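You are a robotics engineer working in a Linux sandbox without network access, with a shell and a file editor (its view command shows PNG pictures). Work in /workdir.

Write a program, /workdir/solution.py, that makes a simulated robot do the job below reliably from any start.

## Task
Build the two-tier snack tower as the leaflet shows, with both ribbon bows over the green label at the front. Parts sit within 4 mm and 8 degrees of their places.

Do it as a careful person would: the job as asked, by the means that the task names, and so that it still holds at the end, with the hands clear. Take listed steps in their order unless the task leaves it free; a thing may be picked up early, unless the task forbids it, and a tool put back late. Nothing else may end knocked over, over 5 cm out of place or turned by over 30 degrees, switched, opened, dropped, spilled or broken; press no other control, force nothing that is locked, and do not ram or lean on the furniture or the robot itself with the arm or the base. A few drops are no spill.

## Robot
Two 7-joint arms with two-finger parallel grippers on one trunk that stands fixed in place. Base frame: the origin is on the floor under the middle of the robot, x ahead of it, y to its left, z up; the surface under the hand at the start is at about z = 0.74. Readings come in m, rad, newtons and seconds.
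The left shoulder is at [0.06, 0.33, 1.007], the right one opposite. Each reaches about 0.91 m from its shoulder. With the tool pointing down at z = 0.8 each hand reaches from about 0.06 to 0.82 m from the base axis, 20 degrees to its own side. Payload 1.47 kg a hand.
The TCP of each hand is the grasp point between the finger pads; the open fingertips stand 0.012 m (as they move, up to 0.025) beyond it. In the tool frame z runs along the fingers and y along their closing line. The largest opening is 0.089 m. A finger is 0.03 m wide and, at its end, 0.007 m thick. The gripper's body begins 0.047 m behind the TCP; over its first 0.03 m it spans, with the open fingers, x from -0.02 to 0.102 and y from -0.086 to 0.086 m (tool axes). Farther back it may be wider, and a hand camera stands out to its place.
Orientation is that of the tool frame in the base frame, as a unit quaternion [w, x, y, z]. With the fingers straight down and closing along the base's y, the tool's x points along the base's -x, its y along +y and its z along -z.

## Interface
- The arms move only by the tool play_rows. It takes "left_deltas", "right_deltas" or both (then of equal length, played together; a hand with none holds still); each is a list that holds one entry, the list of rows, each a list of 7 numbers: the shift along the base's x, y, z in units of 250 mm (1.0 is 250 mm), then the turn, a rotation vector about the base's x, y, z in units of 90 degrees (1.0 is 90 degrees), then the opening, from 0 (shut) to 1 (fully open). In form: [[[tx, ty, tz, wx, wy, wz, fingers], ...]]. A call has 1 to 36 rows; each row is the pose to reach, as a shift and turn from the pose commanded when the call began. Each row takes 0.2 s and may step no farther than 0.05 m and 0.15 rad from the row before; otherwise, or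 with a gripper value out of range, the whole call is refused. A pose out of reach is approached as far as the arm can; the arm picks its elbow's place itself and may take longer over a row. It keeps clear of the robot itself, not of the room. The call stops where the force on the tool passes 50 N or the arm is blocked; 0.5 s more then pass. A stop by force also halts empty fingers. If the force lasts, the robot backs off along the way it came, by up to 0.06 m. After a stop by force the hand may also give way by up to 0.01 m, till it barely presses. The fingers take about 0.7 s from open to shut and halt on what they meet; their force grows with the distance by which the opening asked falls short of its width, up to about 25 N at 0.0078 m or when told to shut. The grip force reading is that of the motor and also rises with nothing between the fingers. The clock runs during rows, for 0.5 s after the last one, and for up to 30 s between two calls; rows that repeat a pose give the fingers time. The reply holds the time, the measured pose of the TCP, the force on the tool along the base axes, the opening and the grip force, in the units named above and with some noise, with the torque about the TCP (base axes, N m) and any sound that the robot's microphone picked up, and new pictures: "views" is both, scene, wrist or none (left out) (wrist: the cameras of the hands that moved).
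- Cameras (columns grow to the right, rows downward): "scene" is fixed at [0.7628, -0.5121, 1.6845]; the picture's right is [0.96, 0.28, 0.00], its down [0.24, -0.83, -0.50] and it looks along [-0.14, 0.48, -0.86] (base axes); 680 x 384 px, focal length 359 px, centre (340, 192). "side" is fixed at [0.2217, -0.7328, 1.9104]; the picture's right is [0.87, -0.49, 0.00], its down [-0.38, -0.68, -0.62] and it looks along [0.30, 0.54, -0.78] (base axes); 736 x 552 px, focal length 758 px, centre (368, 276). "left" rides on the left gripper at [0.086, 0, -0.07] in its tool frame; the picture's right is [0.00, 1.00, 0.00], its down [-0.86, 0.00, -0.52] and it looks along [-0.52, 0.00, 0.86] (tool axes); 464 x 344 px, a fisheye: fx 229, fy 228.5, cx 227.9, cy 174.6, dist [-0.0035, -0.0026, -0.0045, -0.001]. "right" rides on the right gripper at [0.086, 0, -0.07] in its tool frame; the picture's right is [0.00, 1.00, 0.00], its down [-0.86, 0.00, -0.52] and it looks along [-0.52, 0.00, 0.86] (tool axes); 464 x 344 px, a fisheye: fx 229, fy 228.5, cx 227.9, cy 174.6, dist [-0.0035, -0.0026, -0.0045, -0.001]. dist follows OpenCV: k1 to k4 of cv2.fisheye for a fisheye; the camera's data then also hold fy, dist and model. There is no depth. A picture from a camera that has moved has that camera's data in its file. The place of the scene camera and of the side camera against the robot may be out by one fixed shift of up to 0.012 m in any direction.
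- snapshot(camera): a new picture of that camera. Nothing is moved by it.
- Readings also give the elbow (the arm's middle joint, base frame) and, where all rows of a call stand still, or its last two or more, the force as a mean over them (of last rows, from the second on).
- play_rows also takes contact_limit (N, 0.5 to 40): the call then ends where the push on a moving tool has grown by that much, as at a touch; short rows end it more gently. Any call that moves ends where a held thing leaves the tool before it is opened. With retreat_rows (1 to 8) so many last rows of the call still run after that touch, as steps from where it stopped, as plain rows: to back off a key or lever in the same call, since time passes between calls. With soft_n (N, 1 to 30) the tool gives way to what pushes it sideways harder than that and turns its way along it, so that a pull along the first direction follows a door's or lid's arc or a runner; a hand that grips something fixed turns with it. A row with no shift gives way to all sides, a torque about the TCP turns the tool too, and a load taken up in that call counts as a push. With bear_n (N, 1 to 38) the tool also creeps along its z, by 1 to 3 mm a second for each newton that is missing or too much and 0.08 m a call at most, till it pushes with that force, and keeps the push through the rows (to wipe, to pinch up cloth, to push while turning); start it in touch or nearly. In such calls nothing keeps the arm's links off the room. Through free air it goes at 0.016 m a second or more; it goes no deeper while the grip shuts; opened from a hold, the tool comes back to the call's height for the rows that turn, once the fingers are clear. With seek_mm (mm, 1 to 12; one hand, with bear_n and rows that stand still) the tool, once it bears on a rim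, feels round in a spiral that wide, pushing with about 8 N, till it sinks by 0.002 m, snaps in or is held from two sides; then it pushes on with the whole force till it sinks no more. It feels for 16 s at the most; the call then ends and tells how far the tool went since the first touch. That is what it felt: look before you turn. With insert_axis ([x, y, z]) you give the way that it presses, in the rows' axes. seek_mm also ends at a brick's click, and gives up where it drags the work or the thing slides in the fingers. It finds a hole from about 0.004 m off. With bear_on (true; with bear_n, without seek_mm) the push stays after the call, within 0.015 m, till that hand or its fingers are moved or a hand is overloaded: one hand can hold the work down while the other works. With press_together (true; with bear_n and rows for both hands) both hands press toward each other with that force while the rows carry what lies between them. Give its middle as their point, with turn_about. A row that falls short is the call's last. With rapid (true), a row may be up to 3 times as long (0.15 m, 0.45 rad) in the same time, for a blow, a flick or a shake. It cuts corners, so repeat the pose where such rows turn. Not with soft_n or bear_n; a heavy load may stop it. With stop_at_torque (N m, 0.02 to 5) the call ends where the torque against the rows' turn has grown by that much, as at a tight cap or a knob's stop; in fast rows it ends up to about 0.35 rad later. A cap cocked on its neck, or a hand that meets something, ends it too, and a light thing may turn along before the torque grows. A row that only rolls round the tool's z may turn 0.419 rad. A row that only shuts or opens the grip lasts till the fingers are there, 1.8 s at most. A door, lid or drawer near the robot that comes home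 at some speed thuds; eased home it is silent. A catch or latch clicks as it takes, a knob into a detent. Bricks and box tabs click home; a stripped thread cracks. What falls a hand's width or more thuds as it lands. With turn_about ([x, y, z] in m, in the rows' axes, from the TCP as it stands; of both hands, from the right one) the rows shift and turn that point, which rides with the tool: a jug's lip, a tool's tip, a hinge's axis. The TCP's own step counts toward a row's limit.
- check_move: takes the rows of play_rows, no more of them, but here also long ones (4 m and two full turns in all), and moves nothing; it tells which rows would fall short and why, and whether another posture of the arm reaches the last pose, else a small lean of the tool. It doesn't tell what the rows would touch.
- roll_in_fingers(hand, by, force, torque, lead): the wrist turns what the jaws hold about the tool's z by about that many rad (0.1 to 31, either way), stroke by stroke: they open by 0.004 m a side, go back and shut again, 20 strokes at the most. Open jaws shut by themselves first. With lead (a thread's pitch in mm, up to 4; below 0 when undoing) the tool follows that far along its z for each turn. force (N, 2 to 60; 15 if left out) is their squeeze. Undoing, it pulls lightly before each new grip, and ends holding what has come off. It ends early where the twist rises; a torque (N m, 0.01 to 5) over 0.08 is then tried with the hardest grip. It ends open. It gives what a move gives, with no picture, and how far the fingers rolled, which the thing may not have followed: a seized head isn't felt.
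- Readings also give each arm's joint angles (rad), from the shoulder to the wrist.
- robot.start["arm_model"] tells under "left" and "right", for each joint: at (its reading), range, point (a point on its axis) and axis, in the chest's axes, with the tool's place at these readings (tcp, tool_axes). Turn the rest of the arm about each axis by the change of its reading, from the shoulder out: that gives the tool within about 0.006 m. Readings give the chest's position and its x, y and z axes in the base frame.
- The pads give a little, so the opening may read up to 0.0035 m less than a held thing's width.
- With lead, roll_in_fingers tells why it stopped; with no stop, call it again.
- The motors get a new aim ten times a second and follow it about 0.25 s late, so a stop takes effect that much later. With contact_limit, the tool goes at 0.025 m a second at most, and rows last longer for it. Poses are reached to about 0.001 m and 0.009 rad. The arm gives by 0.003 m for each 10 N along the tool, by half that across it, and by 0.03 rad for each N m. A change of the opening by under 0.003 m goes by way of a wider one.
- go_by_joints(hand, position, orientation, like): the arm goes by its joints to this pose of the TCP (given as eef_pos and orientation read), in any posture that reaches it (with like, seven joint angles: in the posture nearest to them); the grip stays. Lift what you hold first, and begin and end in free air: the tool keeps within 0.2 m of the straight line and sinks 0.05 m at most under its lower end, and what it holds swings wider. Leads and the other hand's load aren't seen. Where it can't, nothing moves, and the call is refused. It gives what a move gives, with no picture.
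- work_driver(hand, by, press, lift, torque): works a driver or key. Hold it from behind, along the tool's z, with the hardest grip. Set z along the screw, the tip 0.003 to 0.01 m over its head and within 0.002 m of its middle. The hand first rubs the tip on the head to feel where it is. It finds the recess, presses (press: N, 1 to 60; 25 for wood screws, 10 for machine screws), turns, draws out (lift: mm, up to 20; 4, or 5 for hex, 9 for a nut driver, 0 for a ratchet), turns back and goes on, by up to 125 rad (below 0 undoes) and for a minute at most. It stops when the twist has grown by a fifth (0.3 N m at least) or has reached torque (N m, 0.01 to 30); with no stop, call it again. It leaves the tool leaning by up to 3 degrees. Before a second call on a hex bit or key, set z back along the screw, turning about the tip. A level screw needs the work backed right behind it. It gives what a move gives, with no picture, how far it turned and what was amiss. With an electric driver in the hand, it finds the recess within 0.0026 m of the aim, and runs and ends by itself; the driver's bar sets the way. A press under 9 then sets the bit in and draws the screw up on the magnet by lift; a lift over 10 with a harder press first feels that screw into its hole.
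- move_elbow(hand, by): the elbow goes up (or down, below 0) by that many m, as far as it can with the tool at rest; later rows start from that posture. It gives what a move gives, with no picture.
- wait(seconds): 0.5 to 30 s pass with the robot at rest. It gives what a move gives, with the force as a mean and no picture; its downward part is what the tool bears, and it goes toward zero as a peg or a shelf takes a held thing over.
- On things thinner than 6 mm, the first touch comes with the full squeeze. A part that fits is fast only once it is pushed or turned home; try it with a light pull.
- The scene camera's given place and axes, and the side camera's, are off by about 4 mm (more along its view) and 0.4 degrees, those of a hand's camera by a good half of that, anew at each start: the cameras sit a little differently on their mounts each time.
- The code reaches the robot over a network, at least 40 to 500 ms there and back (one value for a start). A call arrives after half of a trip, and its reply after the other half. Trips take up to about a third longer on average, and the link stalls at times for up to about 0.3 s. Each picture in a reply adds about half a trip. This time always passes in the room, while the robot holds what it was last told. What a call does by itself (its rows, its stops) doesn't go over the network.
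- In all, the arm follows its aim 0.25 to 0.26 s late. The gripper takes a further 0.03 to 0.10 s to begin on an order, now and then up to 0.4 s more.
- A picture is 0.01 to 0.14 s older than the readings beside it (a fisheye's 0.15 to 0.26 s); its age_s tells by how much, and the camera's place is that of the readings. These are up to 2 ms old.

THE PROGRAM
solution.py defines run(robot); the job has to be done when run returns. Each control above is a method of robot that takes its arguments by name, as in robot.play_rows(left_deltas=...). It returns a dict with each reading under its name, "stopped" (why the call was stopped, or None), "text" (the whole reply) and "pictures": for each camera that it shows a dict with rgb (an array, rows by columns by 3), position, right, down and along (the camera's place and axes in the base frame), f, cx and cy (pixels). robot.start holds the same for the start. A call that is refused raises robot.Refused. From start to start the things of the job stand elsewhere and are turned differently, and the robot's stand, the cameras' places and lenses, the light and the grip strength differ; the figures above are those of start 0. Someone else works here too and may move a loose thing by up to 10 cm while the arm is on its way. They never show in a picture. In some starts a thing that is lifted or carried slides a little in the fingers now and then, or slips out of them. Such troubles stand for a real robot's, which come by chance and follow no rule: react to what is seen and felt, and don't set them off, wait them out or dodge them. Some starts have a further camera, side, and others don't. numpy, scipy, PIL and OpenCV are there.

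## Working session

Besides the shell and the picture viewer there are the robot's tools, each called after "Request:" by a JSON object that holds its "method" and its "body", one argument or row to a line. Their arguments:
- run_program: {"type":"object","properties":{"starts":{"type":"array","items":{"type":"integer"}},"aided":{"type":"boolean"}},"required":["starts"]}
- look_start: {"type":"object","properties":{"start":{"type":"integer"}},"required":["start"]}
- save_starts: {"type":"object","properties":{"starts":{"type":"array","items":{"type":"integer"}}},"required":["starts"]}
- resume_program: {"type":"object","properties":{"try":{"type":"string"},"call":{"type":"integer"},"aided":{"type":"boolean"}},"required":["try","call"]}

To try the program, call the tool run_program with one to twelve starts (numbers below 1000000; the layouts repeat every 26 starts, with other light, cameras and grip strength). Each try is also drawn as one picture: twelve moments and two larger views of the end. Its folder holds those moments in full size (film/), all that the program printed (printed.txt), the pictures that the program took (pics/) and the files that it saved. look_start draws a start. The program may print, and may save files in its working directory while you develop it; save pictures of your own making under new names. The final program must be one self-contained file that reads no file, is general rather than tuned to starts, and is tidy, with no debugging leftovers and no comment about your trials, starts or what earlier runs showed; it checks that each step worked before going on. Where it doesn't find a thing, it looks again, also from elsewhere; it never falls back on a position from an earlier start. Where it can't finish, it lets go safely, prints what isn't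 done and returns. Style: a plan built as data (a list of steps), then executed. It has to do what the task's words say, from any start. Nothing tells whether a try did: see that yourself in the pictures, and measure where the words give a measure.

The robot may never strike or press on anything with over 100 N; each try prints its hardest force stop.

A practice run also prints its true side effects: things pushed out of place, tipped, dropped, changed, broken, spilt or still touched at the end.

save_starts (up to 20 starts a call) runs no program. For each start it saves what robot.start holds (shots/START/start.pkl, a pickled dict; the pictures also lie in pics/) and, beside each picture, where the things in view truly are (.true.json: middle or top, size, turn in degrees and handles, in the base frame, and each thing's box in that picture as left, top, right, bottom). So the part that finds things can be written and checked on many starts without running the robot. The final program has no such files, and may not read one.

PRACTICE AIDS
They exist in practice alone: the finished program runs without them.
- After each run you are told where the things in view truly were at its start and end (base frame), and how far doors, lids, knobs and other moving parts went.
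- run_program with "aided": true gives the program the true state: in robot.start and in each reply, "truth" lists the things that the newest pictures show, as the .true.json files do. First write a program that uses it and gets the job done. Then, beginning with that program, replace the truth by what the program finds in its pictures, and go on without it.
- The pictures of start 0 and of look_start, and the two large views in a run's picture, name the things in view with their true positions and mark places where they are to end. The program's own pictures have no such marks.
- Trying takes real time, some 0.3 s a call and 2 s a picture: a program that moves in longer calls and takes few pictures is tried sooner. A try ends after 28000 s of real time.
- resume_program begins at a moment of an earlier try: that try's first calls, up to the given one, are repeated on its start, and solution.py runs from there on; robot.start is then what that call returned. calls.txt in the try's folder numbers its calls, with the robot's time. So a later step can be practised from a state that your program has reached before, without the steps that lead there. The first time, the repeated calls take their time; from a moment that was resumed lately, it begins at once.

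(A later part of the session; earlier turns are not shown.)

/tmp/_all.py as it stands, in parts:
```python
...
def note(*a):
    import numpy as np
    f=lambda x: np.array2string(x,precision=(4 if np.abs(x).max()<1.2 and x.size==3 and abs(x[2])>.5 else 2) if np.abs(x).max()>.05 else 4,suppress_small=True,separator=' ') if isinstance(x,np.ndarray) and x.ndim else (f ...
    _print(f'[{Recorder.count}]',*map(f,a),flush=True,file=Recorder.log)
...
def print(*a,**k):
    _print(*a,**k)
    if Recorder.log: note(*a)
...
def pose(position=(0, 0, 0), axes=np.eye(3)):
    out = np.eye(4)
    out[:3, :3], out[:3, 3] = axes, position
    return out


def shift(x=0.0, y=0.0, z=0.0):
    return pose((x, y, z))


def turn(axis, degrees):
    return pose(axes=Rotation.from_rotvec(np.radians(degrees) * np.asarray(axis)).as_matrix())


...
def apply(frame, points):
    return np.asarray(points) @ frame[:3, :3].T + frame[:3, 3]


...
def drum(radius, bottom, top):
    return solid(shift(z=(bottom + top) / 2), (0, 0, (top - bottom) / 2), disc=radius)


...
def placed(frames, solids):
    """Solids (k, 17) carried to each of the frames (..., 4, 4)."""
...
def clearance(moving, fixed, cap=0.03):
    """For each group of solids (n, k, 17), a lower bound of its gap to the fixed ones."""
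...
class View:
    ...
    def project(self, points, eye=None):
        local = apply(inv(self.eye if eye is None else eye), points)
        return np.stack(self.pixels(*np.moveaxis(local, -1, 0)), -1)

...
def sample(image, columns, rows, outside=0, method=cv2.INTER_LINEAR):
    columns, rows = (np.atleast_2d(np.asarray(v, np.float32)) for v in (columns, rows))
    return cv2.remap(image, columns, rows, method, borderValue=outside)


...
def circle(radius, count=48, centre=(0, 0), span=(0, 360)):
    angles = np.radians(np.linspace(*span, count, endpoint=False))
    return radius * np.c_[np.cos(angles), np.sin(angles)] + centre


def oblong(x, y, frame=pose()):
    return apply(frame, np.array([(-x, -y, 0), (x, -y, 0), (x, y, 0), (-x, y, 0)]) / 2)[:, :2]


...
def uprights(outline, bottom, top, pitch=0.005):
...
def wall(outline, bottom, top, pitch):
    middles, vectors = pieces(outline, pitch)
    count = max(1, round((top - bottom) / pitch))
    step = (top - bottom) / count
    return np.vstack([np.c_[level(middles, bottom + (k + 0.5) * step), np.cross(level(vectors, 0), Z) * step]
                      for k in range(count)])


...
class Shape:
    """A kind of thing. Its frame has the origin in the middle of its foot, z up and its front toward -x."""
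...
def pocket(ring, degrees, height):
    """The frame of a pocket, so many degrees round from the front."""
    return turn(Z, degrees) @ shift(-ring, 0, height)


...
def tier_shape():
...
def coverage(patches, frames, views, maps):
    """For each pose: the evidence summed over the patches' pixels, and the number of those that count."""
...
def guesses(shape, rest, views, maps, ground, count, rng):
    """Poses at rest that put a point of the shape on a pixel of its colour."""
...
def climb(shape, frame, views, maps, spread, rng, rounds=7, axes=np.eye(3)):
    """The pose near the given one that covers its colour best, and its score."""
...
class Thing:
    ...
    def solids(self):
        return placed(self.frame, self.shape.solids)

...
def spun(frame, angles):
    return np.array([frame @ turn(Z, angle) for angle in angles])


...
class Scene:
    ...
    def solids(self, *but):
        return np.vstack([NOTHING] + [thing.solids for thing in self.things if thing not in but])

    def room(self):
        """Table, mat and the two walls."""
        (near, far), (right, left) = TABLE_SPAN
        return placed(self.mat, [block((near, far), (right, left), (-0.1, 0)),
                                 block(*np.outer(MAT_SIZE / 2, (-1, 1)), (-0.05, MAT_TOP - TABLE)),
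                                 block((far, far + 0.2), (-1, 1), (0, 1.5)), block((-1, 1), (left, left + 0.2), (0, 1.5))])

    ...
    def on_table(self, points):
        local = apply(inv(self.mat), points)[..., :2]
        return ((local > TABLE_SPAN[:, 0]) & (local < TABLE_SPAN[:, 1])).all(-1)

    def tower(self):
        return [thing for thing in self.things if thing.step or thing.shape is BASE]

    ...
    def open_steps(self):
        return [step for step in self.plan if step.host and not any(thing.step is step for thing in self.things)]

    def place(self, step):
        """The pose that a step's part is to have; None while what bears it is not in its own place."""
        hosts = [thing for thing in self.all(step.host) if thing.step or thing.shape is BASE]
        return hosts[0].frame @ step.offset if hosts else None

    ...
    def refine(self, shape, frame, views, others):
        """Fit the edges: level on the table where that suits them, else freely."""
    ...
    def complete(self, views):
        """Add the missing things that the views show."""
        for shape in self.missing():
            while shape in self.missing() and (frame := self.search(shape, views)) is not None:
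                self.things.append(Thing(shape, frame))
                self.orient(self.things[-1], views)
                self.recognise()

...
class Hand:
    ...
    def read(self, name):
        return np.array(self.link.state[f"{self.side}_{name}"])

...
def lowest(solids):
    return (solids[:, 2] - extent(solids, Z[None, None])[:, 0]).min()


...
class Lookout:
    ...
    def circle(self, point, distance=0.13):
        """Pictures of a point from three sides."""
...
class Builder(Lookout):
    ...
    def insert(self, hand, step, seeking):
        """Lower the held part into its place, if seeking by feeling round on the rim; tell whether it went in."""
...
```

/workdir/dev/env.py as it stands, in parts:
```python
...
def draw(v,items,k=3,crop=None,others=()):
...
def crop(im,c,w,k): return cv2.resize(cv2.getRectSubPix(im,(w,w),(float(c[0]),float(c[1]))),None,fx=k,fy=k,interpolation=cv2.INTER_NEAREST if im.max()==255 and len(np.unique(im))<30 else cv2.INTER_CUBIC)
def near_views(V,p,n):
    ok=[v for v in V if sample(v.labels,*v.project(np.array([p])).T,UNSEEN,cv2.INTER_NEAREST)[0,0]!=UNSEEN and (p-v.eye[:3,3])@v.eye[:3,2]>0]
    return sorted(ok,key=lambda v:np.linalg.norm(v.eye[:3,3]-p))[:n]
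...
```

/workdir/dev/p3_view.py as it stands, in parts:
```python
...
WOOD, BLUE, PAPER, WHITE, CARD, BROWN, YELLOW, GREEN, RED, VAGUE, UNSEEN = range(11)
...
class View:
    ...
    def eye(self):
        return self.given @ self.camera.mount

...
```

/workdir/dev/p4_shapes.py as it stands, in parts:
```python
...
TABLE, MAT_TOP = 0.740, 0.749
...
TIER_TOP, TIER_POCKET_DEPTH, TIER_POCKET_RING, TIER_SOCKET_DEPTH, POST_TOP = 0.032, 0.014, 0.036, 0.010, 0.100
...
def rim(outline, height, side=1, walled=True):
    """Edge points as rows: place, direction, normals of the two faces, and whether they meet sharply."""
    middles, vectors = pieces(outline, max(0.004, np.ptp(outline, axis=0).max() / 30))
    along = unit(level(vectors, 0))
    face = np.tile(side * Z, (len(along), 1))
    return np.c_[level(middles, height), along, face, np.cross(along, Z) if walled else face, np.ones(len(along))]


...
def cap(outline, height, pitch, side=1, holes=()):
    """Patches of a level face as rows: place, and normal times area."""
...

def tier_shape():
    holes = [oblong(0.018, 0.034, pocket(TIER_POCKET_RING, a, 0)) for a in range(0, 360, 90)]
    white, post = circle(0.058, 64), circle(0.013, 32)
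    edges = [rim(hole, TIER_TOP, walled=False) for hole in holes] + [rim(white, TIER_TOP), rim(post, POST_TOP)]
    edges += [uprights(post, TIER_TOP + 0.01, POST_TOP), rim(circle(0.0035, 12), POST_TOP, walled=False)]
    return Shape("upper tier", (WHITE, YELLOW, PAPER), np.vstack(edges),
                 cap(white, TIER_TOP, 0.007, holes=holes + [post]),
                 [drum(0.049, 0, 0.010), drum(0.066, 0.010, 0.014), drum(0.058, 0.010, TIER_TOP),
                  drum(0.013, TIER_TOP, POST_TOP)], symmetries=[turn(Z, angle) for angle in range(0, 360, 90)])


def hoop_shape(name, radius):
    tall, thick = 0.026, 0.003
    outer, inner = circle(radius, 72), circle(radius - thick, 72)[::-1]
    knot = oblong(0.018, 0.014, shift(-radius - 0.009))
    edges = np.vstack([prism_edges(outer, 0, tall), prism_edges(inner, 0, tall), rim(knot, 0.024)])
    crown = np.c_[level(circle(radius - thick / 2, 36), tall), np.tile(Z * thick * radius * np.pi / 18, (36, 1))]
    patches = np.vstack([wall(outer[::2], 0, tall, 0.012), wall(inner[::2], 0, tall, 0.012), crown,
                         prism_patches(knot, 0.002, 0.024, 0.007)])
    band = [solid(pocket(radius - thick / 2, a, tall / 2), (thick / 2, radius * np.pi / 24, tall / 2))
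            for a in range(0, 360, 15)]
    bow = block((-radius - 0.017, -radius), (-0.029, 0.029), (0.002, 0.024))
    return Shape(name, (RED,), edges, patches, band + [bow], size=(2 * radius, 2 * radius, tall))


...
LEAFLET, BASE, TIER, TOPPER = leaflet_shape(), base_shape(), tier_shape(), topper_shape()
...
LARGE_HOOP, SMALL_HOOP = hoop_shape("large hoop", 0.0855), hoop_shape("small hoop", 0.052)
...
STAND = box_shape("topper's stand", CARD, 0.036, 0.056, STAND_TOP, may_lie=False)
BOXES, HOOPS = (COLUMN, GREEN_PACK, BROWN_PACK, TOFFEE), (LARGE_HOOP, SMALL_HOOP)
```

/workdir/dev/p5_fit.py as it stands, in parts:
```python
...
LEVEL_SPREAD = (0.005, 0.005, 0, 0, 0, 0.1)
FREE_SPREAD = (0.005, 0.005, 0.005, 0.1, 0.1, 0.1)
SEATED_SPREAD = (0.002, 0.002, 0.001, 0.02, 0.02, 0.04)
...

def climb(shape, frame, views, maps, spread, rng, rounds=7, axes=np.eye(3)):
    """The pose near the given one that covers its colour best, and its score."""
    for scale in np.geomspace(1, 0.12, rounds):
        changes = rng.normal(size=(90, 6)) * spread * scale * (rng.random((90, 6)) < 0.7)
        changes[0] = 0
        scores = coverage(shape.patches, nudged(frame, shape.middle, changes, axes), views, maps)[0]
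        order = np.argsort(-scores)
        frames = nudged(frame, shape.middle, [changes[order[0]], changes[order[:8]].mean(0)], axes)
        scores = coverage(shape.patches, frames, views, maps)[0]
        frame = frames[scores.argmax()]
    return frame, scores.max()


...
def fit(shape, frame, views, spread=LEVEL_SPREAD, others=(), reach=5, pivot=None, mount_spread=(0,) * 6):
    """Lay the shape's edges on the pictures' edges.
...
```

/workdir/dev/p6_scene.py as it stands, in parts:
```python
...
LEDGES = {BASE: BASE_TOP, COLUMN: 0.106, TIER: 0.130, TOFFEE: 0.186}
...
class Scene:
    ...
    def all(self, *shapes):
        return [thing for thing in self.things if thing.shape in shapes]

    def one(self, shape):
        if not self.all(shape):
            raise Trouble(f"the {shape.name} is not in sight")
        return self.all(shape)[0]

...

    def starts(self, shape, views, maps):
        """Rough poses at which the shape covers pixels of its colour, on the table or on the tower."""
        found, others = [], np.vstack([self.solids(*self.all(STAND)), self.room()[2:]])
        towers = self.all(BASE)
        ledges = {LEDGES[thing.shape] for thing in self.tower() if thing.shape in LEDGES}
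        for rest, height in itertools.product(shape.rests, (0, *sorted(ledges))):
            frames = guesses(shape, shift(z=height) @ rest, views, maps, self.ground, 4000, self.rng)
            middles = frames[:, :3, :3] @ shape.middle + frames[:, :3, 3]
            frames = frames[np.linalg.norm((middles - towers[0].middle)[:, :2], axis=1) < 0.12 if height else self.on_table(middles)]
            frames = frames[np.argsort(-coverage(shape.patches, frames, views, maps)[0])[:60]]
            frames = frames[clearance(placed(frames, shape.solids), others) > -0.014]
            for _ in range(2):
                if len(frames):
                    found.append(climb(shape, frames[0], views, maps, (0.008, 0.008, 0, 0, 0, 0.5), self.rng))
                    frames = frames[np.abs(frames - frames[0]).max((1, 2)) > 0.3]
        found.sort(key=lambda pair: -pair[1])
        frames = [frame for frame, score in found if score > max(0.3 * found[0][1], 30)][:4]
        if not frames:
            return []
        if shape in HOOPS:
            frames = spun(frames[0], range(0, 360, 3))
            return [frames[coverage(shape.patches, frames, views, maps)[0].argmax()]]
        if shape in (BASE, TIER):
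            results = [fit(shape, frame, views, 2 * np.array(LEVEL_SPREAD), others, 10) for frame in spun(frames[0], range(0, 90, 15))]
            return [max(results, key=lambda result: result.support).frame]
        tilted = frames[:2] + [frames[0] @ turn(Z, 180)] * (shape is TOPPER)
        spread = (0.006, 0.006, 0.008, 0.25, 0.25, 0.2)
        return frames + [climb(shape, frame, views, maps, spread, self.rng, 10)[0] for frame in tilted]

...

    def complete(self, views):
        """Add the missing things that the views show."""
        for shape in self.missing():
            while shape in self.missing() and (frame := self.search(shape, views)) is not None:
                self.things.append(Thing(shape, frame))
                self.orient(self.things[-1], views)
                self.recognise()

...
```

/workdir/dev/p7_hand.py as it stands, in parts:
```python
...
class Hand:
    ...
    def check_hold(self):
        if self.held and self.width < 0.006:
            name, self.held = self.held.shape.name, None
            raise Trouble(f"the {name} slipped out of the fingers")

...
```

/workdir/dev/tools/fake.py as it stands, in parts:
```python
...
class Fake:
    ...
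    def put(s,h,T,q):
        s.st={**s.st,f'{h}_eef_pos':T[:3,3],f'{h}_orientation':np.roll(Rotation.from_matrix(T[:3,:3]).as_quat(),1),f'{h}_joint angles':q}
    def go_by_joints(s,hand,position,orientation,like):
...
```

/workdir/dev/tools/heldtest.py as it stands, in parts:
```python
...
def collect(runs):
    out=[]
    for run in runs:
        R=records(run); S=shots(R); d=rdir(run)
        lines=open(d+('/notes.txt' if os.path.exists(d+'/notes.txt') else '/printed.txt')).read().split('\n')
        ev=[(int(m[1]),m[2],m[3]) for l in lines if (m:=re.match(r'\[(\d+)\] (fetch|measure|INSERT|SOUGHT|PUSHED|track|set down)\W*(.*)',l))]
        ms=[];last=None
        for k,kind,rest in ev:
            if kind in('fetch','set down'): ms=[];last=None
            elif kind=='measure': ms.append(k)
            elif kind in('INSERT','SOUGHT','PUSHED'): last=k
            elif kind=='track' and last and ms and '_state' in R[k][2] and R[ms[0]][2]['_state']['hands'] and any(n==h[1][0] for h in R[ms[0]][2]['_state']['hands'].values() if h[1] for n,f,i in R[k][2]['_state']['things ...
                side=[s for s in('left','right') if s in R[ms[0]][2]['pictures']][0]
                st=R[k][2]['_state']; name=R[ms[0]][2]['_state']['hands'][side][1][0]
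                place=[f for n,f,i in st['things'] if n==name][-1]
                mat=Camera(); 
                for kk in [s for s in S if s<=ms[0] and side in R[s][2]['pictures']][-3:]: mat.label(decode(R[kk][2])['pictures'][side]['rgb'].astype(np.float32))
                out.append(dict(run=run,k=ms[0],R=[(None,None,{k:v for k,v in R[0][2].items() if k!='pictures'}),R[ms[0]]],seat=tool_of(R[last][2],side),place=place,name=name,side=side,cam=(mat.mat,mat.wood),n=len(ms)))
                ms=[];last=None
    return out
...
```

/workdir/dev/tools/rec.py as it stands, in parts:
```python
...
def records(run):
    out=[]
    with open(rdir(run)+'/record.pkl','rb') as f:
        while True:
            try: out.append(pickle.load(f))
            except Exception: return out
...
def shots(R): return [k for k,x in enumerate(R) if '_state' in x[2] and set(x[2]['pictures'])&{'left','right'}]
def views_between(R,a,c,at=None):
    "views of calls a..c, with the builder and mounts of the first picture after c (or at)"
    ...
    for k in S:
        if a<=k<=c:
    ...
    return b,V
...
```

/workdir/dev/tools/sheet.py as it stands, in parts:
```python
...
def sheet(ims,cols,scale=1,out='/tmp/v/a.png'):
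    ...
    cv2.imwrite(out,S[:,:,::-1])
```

View /tmp/v/a.png

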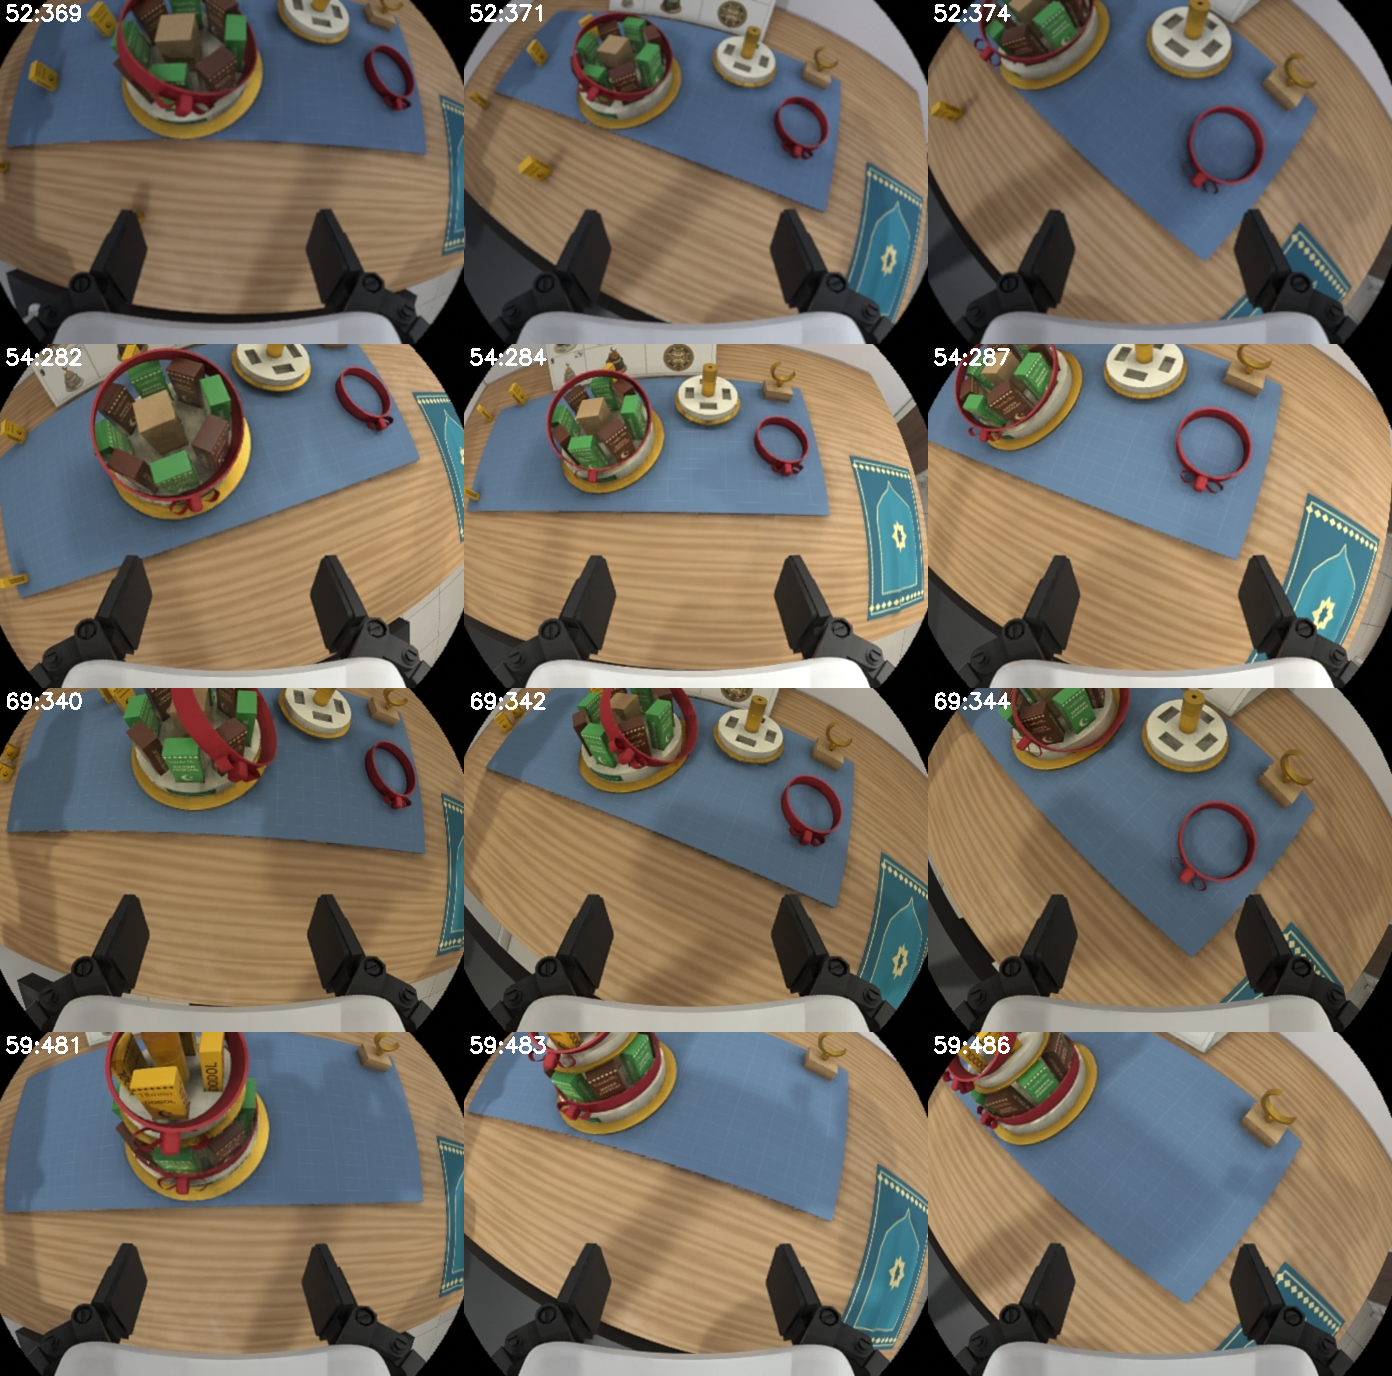

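```bash
cd /workdir/dev; cat > tools/t2.py <<'E'
from rec import *
import time
def tumbled(shape, views, maps, centre, count, rng):
    points = centre + rng.uniform((-0.16, -0.16, 0), (0.16, 0.16, 0.22), (400, 400, 3))
    votes = sum(sample(weights, *np.moveaxis(view.project(points), -1, 0)) for view, weights in zip(views, maps))
    points = points.reshape(-1, 3)[np.argsort(-votes.ravel())[:200]]
    frames = np.tile(np.eye(4), (count, 1, 1))
    frames[:, :3, :3] = Rotation.random(count, rng).as_matrix()
    frames[:, :3, 3] = rng.choice(points, count) - (frames[:, :3, :3] @ rng.choice(shape.patches, count)[:, :3, None])[..., 0]
    return frames
ims=[]
for s,k,sh in ((52,374,LARGE_HOOP),(54,287,LARGE_HOOP),(69,344,LARGE_HOOP),(59,486,SMALL_HOOP)):
    R=records(f'021_start{s}')
    for lo,hi in ((k-6,k),(k+1,k+22)):
        b,V=views_between(R,lo,hi); sc=b.scene; rng=sc.rng
        maps=sc.maps(sh,V); t=time.time()
        F=tumbled(sh,V,maps,sc.one(BASE).frame[:3,3],6000,rng)
        F=F[np.argsort(-coverage(sh.patches,F,V,maps)[0])[:6]]
        found=sorted([climb(sh,f,V,maps,(.01,.01,.01,.2,.2,.2),rng,10) for f in F],key=lambda p:-p[1])
        print(s,len(V),[round(x[1]) for x in found],time.time()-t)
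        f=found[0][0]
        Fs=np.array([f@e@turn(Z,a) for e in (pose(),shift(z=.026)@turn(X,180)) for a in range(0,360,3)]); f=Fs[coverage(sh.patches,Fs,V,maps)[0].argmax()]
        r=fit(sh,f,V,FREE_SPREAD,sc.solids()); (scr,),(ar,)=coverage(sh.patches,r.frame,V,maps)
        print('  ',apply(r.frame,sh.middle),np.degrees(np.arccos(r.frame[2,2])),round(scr),round(scr/ar,2),r.support,r.count,clearance(placed(r.frame[None],sh.solids),sc.solids()))
        v=near_views(V,apply(r.frame,sh.middle),1)[0]; ims.append(draw(v,[(sh,r.frame)],2,400,sc.solids()))
sheet(ims,4)
E
python3 tools/t2.py
```

```text
52 3 [3298, 3097, 2941, 2839, 2598, 2591] 0.2840907573699951
   [ 0.5585 -0.0102  0.836 ] 30.53873646915938 3772 0.7 0.6517311608961304 491 [-0.0058]
52 10 [10810, 10651, 10623, 10547, 10237, 8578] 0.712557315826416
   [ 0.5582 -0.0102  0.836 ] 30.74793555718042 11151 0.66 0.6887966804979253 964 [-0.0059]
54 3 [2832, 2802, 2644, 2431, 2370, 2347] 0.23516321182250977
   [ 0.5765 -0.1721  0.8338] 148.3086324344348 2325 0.7 0.7723577235772358 492 [-0.0051]
54 10 [14081, 13582, 12905, 12619, 12089, 10908] 0.7323729991912842
   [ 0.5767 -0.1719  0.8334] 32.40521269543029 13892 0.73 0.7866300366300366 1092 [-0.0048]
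69 3 [5670, 5430, 5344, 5249, 5163, 5002] 0.24841809272766113
   [0.6309 0.0151 0.8091] 113.99145899632377 4459 0.55 0.39416058394160586 274 [-0.0296]
69 10 [16348, 16179, 15718, 14946, 14697, 14554] 0.6642584800720215
   [ 0.6601 -0.004   0.8344] 49.71065300676464 15858 0.78 0.6952662721893491 1014 [-0.0062]
59 3 [3551, 3513, 3421, 3399, 3361, 2928] 0.23820257186889648
   [ 0.5486 -0.0297  0.9186] 41.26619829641036 3284 0.85 0.8012618296529969 317 [-0.003]
59 10 [11959, 11766, 11513, 10938, 10659, 10362] 0.44975900650024414
   [ 0.5639 -0.0308  0.9278] 40.6494531542933 11274 0.83 0.7345971563981043 633 [-0.0011]
```

View /tmp/v/a.png

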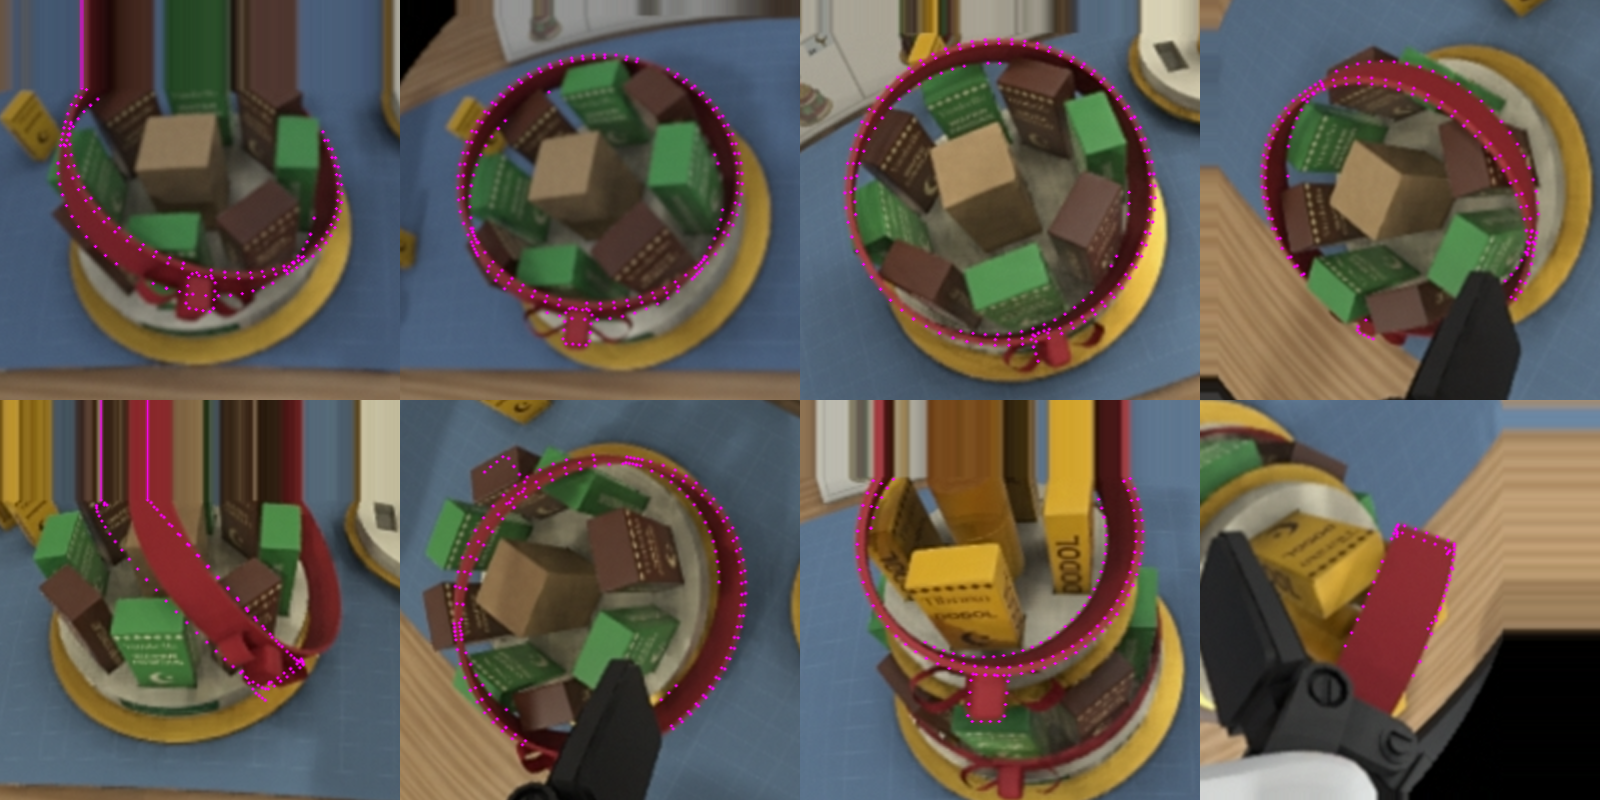

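```bash
cd /workdir/dev; cat > tools/t3.py <<'E'
from rec import *
import re
for d in sorted(glob.glob('/workdir/runs/*')):
    if os.path.basename(d)[:3] in('021',) or not os.path.exists(d+'/notes.txt'): continue
    L=open(d+'/notes.txt').read().split('\n')
    hits=[(i,l) for i,l in enumerate(L) if 'slipped out' in l]
    if not hits: continue
    R=records(os.path.basename(d))
    for i,l in hits:
        k=int(l[1:l.index(']')]); f=[x for x in L[:i] if ' fetch ' in x][-1]; kf=int(f[1:f.index(']')]); side=f.split()[2]
        g=[x for x in L[:i] if ' gripped ' in x][-1]; kg=int(g[1:g.index(']')])
        S=[x for x in shots(R) if x<=k][-1]; base=[t[1] for t in R[S][2]['_state']['things'] if t[0]=='base'][0][:2,3]
        p=np.array(R[k][2][side+'_eef_pos']); p0=np.array(R[kg][2][side+'_eef_pos'])
        print(os.path.basename(d),k,l.split('the ')[-3][:14] if l.count('the ')>2 else l[:40],R[k][0],'calls after grip',k-kg,'dt %.1f'%(R[k][2]['clock']-R[kg][2]['clock']),'moved',np.round(p-p0,2),'to tower %.2f'%np.linalg.norm(p[:2]-base),f.split()[3])
E
python3 tools/t3.py; cat ../runs/0{1,2}*/notes.txt | grep -c " gripped "
```

```text
016_start45 68 base's middle: play_rows calls after grip 2 dt 3.8 moved [0.   0.   0.12] to tower 0.22 card
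016_start45 162 base:  go_by_joints calls after grip 3 dt 4.5 moved [-0.13 -0.3   0.12] to tower 0.07 green
016_start45 337 base:  go_by_joints calls after grip 3 dt 5.5 moved [ 0.01 -0.37  0.12] to tower 0.09 brown
016_start55 403 base:  go_by_joints calls after grip 5 dt 8.3 moved [-0.05 -0.02  0.21] to tower 0.27 brown
016_start57 90 base:  go_by_joints calls after grip 3 dt 5.9 moved [-0.02 -0.15  0.12] to tower 0.16 green
019_start27 278 column:  play_rows calls after grip 2 dt 3.1 moved [-0.   -0.    0.12] to tower 0.19 upper
019_start49 182 base:  go_by_joints calls after grip 3 dt 5.4 moved [-0.03 -0.19  0.12] to tower 0.10 brown
020_start39 390 upper tier:  play_rows calls after grip 2 dt 3.1 moved [ 0.   -0.    0.12] to tower 0.38 toffee
020_start39 450 upper tier:  go_by_joints calls after grip 3 dt 6.5 moved [-0.01 -0.    0.2 ] to tower 0.22 toffee
020_start46 68 base's middle: play_rows calls after grip 6 dt 14.4 moved [-0.01  0.22  0.08] to tower 0.21 card
020_start46 222 base:  go_by_joints calls after grip 3 dt 6.3 moved [ 0.1  -0.27  0.12] to tower 0.07 brown
686
```

```bash
cd /workdir/dev; cat > tools/t1.py <<'E'
from rec import *
ims=[]
for s,k in ((53,330),(64,388),(72,450),(73,305)):
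    R=records(f'021_start{s}'); b,V=views_between(R,k-30,k)
    T=[t for x in R[k-22:k+1] for t in x[2].get('truth',[]) if 'upper' in t['name']]
    print(T[-1], b.scene.one(BASE).middle); p=np.array(T[-1]['centre'])
    for v in near_views(V,p,4):
        c=v.project(p[None])[0]; ims.append(crop(v.image,c,180,2))
sheet(ims,4)
E
python3 tools/t1.py
```

```text
{'name': 'upper tier', 'centre': [0.518, -0.092, 0.788], 'size': [0.132, 0.132, 0.1], 'yaw': -21.0, 'tilt': 126, 'foot_top_z': [0.689, 0.887]} [0.6277 0.032  0.781 ]
{'name': 'upper tier', 'centre': [0.52, -0.157, 0.787], 'size': [0.132, 0.132, 0.1], 'yaw': 10.0, 'tilt': 124, 'foot_top_z': [0.683, 0.892]} [0.6381 0.0337 0.781 ]
{'name': 'upper tier', 'centre': [0.68, -0.288, 0.787], 'size': [0.132, 0.132, 0.1], 'yaw': 107.0, 'tilt': 124, 'foot_top_z': [0.683, 0.892]} [ 0.5958 -0.0604  0.781 ]
{'name': 'upper tier', 'centre': [0.659, -0.185, 0.787], 'size': [0.132, 0.132, 0.1], 'yaw': 110.0, 'tilt': 124, 'foot_top_z': [0.688, 0.886]} [0.5861 0.0377 0.781 ]
```

View /tmp/v/a.png

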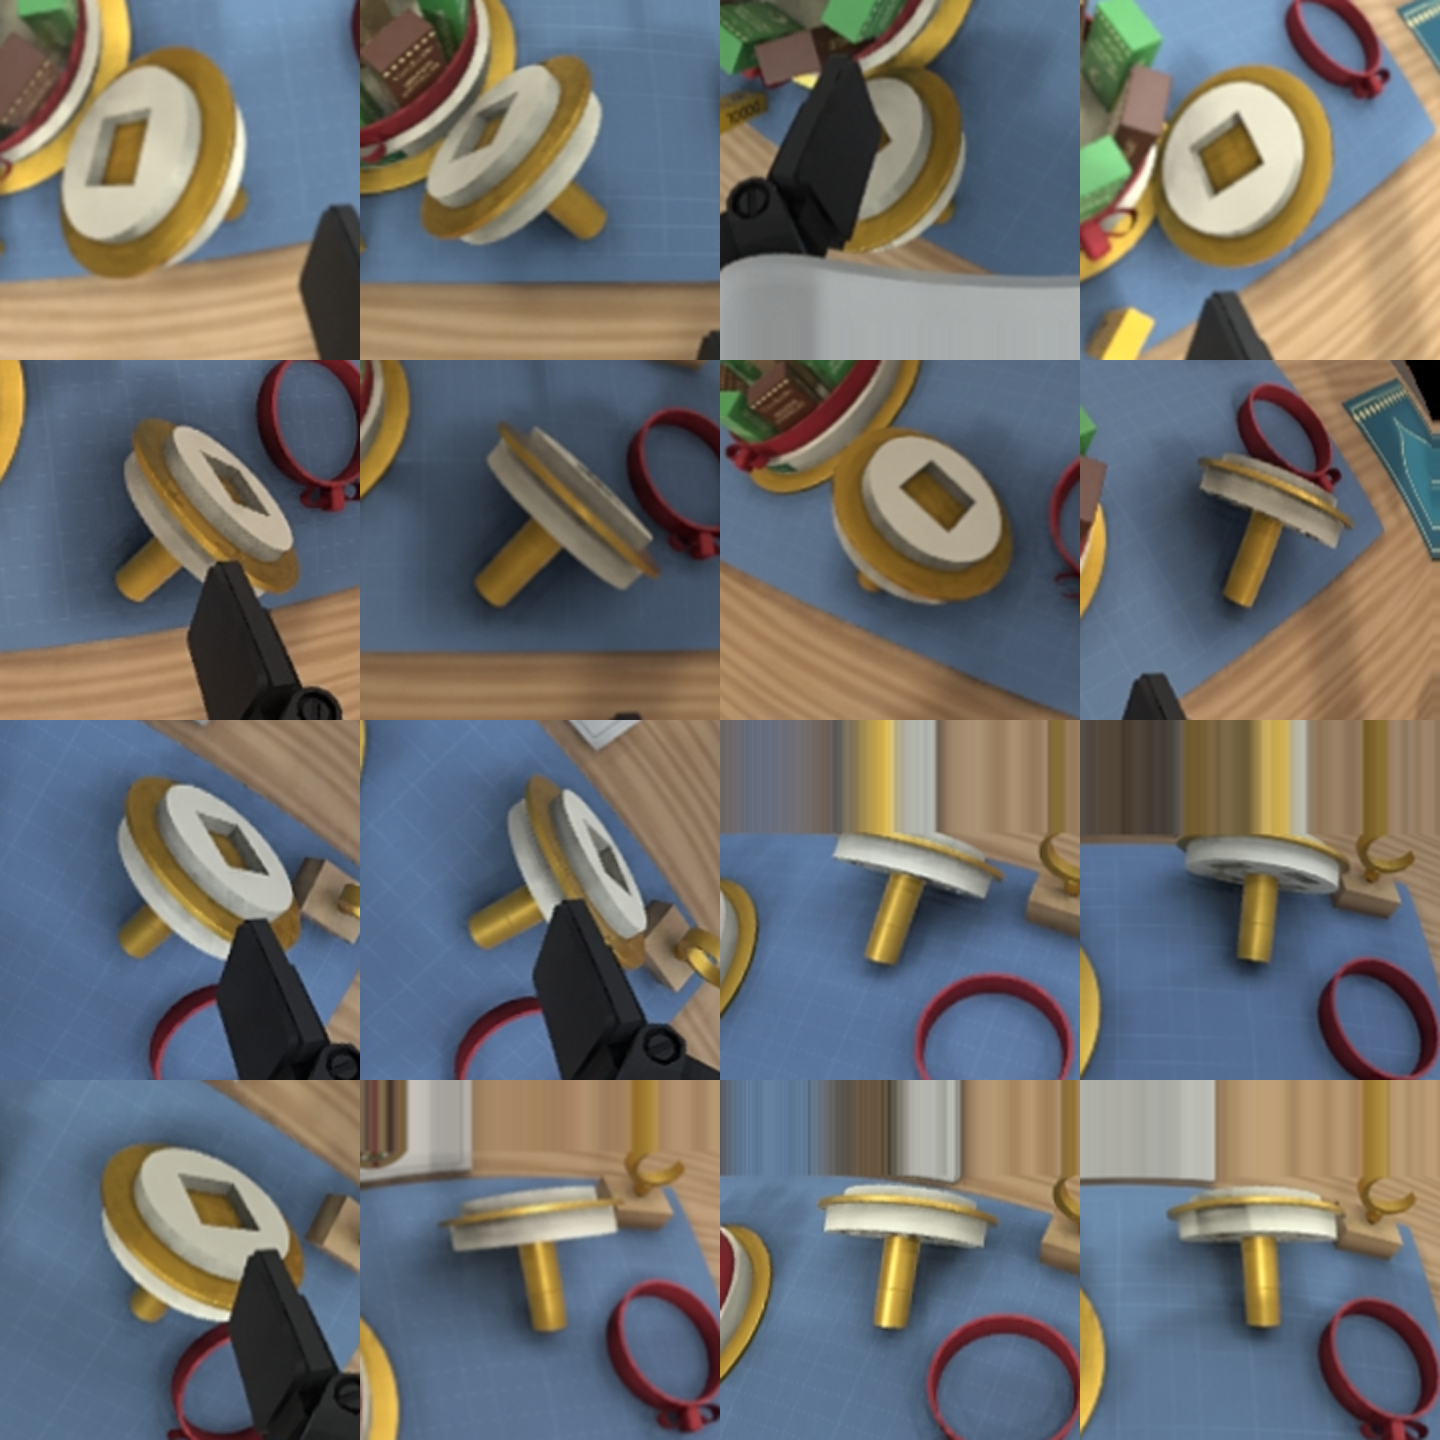

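```bash
cd /workdir/dev; mkdir -p old/v2200; cp p*.py old/v2200/; cat > /tmp/e.py <<'E'
import sys; sys.path.insert(0,'tools'); from ed import *
cut('p4','def tier_shape():','def hoop_shape','''def tier_shape():
    holes = [oblong(0.018, 0.034, pocket(TIER_POCKET_RING, a, 0)) for a in range(0, 360, 90)]
    white, gold, post = circle(0.058, 64), circle(0.066, 64), circle(0.013, 32)
    edges = [rim(hole, TIER_TOP, walled=False) for hole in holes] + [rim(white, TIER_TOP), rim(post, POST_TOP)]
    edges += [uprights(post, TIER_TOP + 0.01, POST_TOP), rim(circle(0.0035, 12), POST_TOP, walled=False)]
    edges += [rim(loop, z, -1, walled=False) for loop, z in ((gold, 0.010), (circle(0.049), 0), (oblong(0.042, 0.042), 0))]
    patches = [cap(white, TIER_TOP, 0.007, holes=holes + [post]), cap(gold, 0.010, 0.012, -1),
               wall(white[::2], 0.014, TIER_TOP, 0.012), wall(post[::4], TIER_TOP, POST_TOP, 0.012)]
    toppled = [shift(z=0.067) @ turn(Y, 124) @ turn(Z, roll) for roll in range(0, 90, 30)]
    return Shape("upper tier", (WHITE, YELLOW, PAPER), np.vstack(edges), np.vstack(patches),
                 [drum(0.049, 0, 0.010), drum(0.066, 0.010, 0.014), drum(0.058, 0.010, TIER_TOP),
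                  drum(0.013, TIER_TOP, POST_TOP)], [pose(), *toppled],
                 symmetries=[turn(Z, angle) for angle in range(0, 360, 90)])


''')
sub('p5','def climb(','''def tumbled(shape, views, maps, count, rng):
    """Poses in any attitude that put a point of the shape where most views show its colour."""
    points = [np.zeros((1, 3))]
    for view, weights in zip(views, maps):
        rays = view.rays(*np.nonzero(weights > 0.6)[::-1])
        depths = view.eye[2, 3] - TABLE - rng.uniform(0, 0.21, (len(rays), 1))
        points.append(view.eye[:3, 3] + rays * depths / np.maximum(-rays[:, 2:], 0.3))
    points = rng.choice(np.vstack(points), 30000)
    votes = sum(sample(weights, *view.project(points).T)[0] for view, weights in zip(views, maps))
    frames = np.tile(np.eye(4), (count, 1, 1))
    frames[:, :3, :3] = Rotation.from_quat(rng.normal(size=(count, 4))).as_matrix()
    patches = rng.choice(shape.patches, count)[:, :3, None]
    frames[:, :3, 3] = rng.choice(points[np.argsort(-votes)[:900]], count) - (frames[:, :3, :3] @ patches)[..., 0]
    return frames


def climb(''')
cut('p6','    def starts(self','    def complete(self','''    def resting(self, shape, views, maps):
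        """Rough poses, with their scores, at which the shape rests on the table or on the tower."""
        found, others = [], np.vstack([self.solids(*self.all(STAND)), self.room()[2:]])
        towers = self.all(BASE)
        ledges = {LEDGES[thing.shape] for thing in self.tower() if thing.shape in LEDGES}
        for rest, height in itertools.product(shape.rests, (0, *sorted(ledges))):
            frames = guesses(shape, shift(z=height) @ rest, views, maps, self.ground, 4000, self.rng)
            middles = frames[:, :3, :3] @ shape.middle + frames[:, :3, 3]
            frames = frames[np.linalg.norm((middles - towers[0].middle)[:, :2], axis=1) < 0.12 if height else self.on_table(middles)]
            frames = frames[np.argsort(-coverage(shape.patches, frames, views, maps)[0])[:60]]
            frames = frames[clearance(placed(frames, shape.solids), others) > -0.014]
            for _ in range(2):
                if len(frames):
                    found.append(climb(shape, frames[0], views, maps, (0.008, 0.008, 0, 0, 0, 0.5), self.rng))
                    frames = frames[np.abs(frames - frames[0]).max((1, 2)) > 0.3]
        return found

    def leaning(self, shape, views, maps):
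        """Rough poses, with their scores, at which the shape may have come to a halt in any attitude."""
        frames, others = tumbled(shape, views, maps, 6000, self.rng), np.vstack([self.solids(), self.room()])
        frames = frames[np.argsort(-coverage(shape.patches, frames, views, maps)[0])[:200]]
        frames = frames[clearance(placed(frames, shape.solids), others) > -0.025][:8]
        found = [climb(shape, frame, views, maps, (0.01, 0.01, 0.01, 0.25, 0.25, 0.25), self.rng, 12) for frame in frames]
        return [pair for pair in found if -0.014 < clearance(placed([pair[0]], shape.solids), others)[0] < 0.008]

    def starts(self, shape, found, views, maps):
        """Poses to fit from: the best of some rough ones, and what their colours alone cannot tell from those."""
        found.sort(key=lambda pair: -pair[1])
        frames = [frame for frame, score in found if score > max(0.3 * found[0][1], 30)][:4]
        if not frames:
            return []
        if shape in HOOPS:
            ring = frames[0] if frames[0][2, 2] > 0 else frames[0] @ shift(z=shape.size[2]) @ turn(X, 180)
            frames = spun(fit(shape, ring, views, FREE_SPREAD, self.solids()).frame, range(0, 360, 2))
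            knot = shape.patches[np.hypot(*shape.patches[:, :2].T) > shape.size[0] / 2 + 0.002]
            return [frames[coverage(knot, frames, views, maps)[0].argmax()]]
        if shape in (BASE, TIER):
            results = [fit(shape, frame, views, 2 * np.array(LEVEL_SPREAD), self.solids(), 10) for frame in spun(frames[0], range(0, 90, 15))]
            return [max(results, key=lambda result: result.support).frame]
        tilted = frames[:2] + [frames[0] @ turn(Z, 180)] * (shape is TOPPER)
        spread = (0.006, 0.006, 0.008, 0.25, 0.25, 0.2)
        return frames + [climb(shape, frame, views, maps, spread, self.rng, 10)[0] for frame in tilted]

    def search(self, shape, views):
        """The pose of the surest further thing of this shape, or None."""
        maps, found = self.maps(shape, views), []
        steps = [step for step in self.open_steps() if step.shape is shape]
        places = [self.place(step) for step in steps + [step.makeshift for step in steps] if step]
        results = [fit(shape, place, views, SEATED_SPREAD, self.solids()) for place in places if place is not None]
        for guess in (self.resting, self.leaning)[:1 + (shape is not BASE)]:
            starts = self.starts(shape, guess(shape, views, maps), views, maps)
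            for result in results + [self.refine(shape, start, views, self.solids()) for start in starts]:
                (score,), (area,) = coverage(shape.patches, result.frame, views, maps)
                if score > max(150, 0.5 * area) and result.support > max(0.3, 1.1 - score / area):
                    found.append((score / area + result.support + 0.15 * math.log(score), result))
            if found:
                best = max(found, key=lambda pair: pair[0])[1]
                note("search", shape.name, guess.__name__, apply(best.frame, shape.middle), best.frame[2, 2], round(max(w for w, _ in found), 2), round(best.support, 2))  #dbg
                return best.frame
        return None

''')
E
python3 /tmp/e.py; cat > tools/t2.py <<'E'
from rec import *
import time
ims=[]
cases=((52,374,LARGE_HOOP),(54,287,LARGE_HOOP),(69,344,LARGE_HOOP),(59,486,SMALL_HOOP),(53,307,TIER),(64,365,TIER),(72,428,TIER),(73,282,TIER))
print(lowest(placed(TIER.rests[1],TIER.solids)),[lowest(placed(TIER.rests[1],[s])) for s in TIER.solids])
for s,k,sh in cases:
    R=records(f'021_start{s}')
    for lo,hi in ((k-6,k),(k+1,k+23)):
        b,V=views_between(R,lo,hi); sc=b.scene; t=time.time()
        f=sc.search(sh,V); print(s,len(V),round(time.time()-t,1))
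        if f is None: continue
        v=near_views(V,apply(f,sh.middle),2)[-1]; ims.append(draw(v,[(sh,f)],1.5,330,sc.solids()))
sheet(ims,4)
E
python3 tools/t2.py
```

```text
0.00030322120970980443 [np.float64(0.020785229910095494), np.float64(0.004454819562776796), np.float64(0.0010216478807436868), np.float64(0.00030322120970980443)]
[374] search large hoop leaning [ 0.5584 -0.0103  0.8361] 0.862 2.58 0.64
52 3 1.1
[396] search large hoop leaning [ 0.5582 -0.0102  0.836 ] 0.86 2.75 0.69
52 10 2.8
[287] search large hoop leaning [ 0.5766 -0.172   0.8335] 0.85 2.61 0.76
54 3 1.0
[309] search large hoop leaning [ 0.5767 -0.1719  0.8334] 0.844 2.94 0.79
54 10 2.6
[344] search large hoop leaning [ 0.647  -0.0099  0.8291] 0.646 2.85 0.68
69 3 1.0
[366] search large hoop leaning [ 0.6471 -0.0102  0.8289] 0.647 2.92 0.69
69 10 2.3
[486] search small hoop leaning [ 0.5486 -0.0296  0.9186] 0.752 2.9 0.84
59 3 1.2
[508] search small hoop leaning [ 0.5639 -0.0308  0.9278] 0.759 2.96 0.73
59 10 2.0
[307] search upper tier resting [ 0.5175 -0.0931  0.788 ] -0.559 2.97 0.64
53 3 1.8
[330] search upper tier resting [ 0.5181 -0.0937  0.788 ] -0.559 2.94 0.66
53 10 3.7
[365] search upper tier resting [ 0.5203 -0.1576  0.788 ] -0.559 3.03 0.85
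64 3 1.4
[388] search upper tier resting [ 0.5203 -0.1576  0.7875] -0.546 3.1 0.79
64 10 3.0
[428] search upper tier resting [ 0.6814 -0.2878  0.788 ] -0.559 2.88 0.77
72 3 1.4
[450] search upper tier resting [ 0.6809 -0.2877  0.788 ] -0.559 3.06 0.73
72 10 3.0
[282] search upper tier resting [ 0.6582 -0.1848  0.788 ] -0.559 2.81 0.78
73 3 1.2
[305] search upper tier resting [ 0.6584 -0.1849  0.788 ] -0.559 3 0.68
73 10 2.8
```

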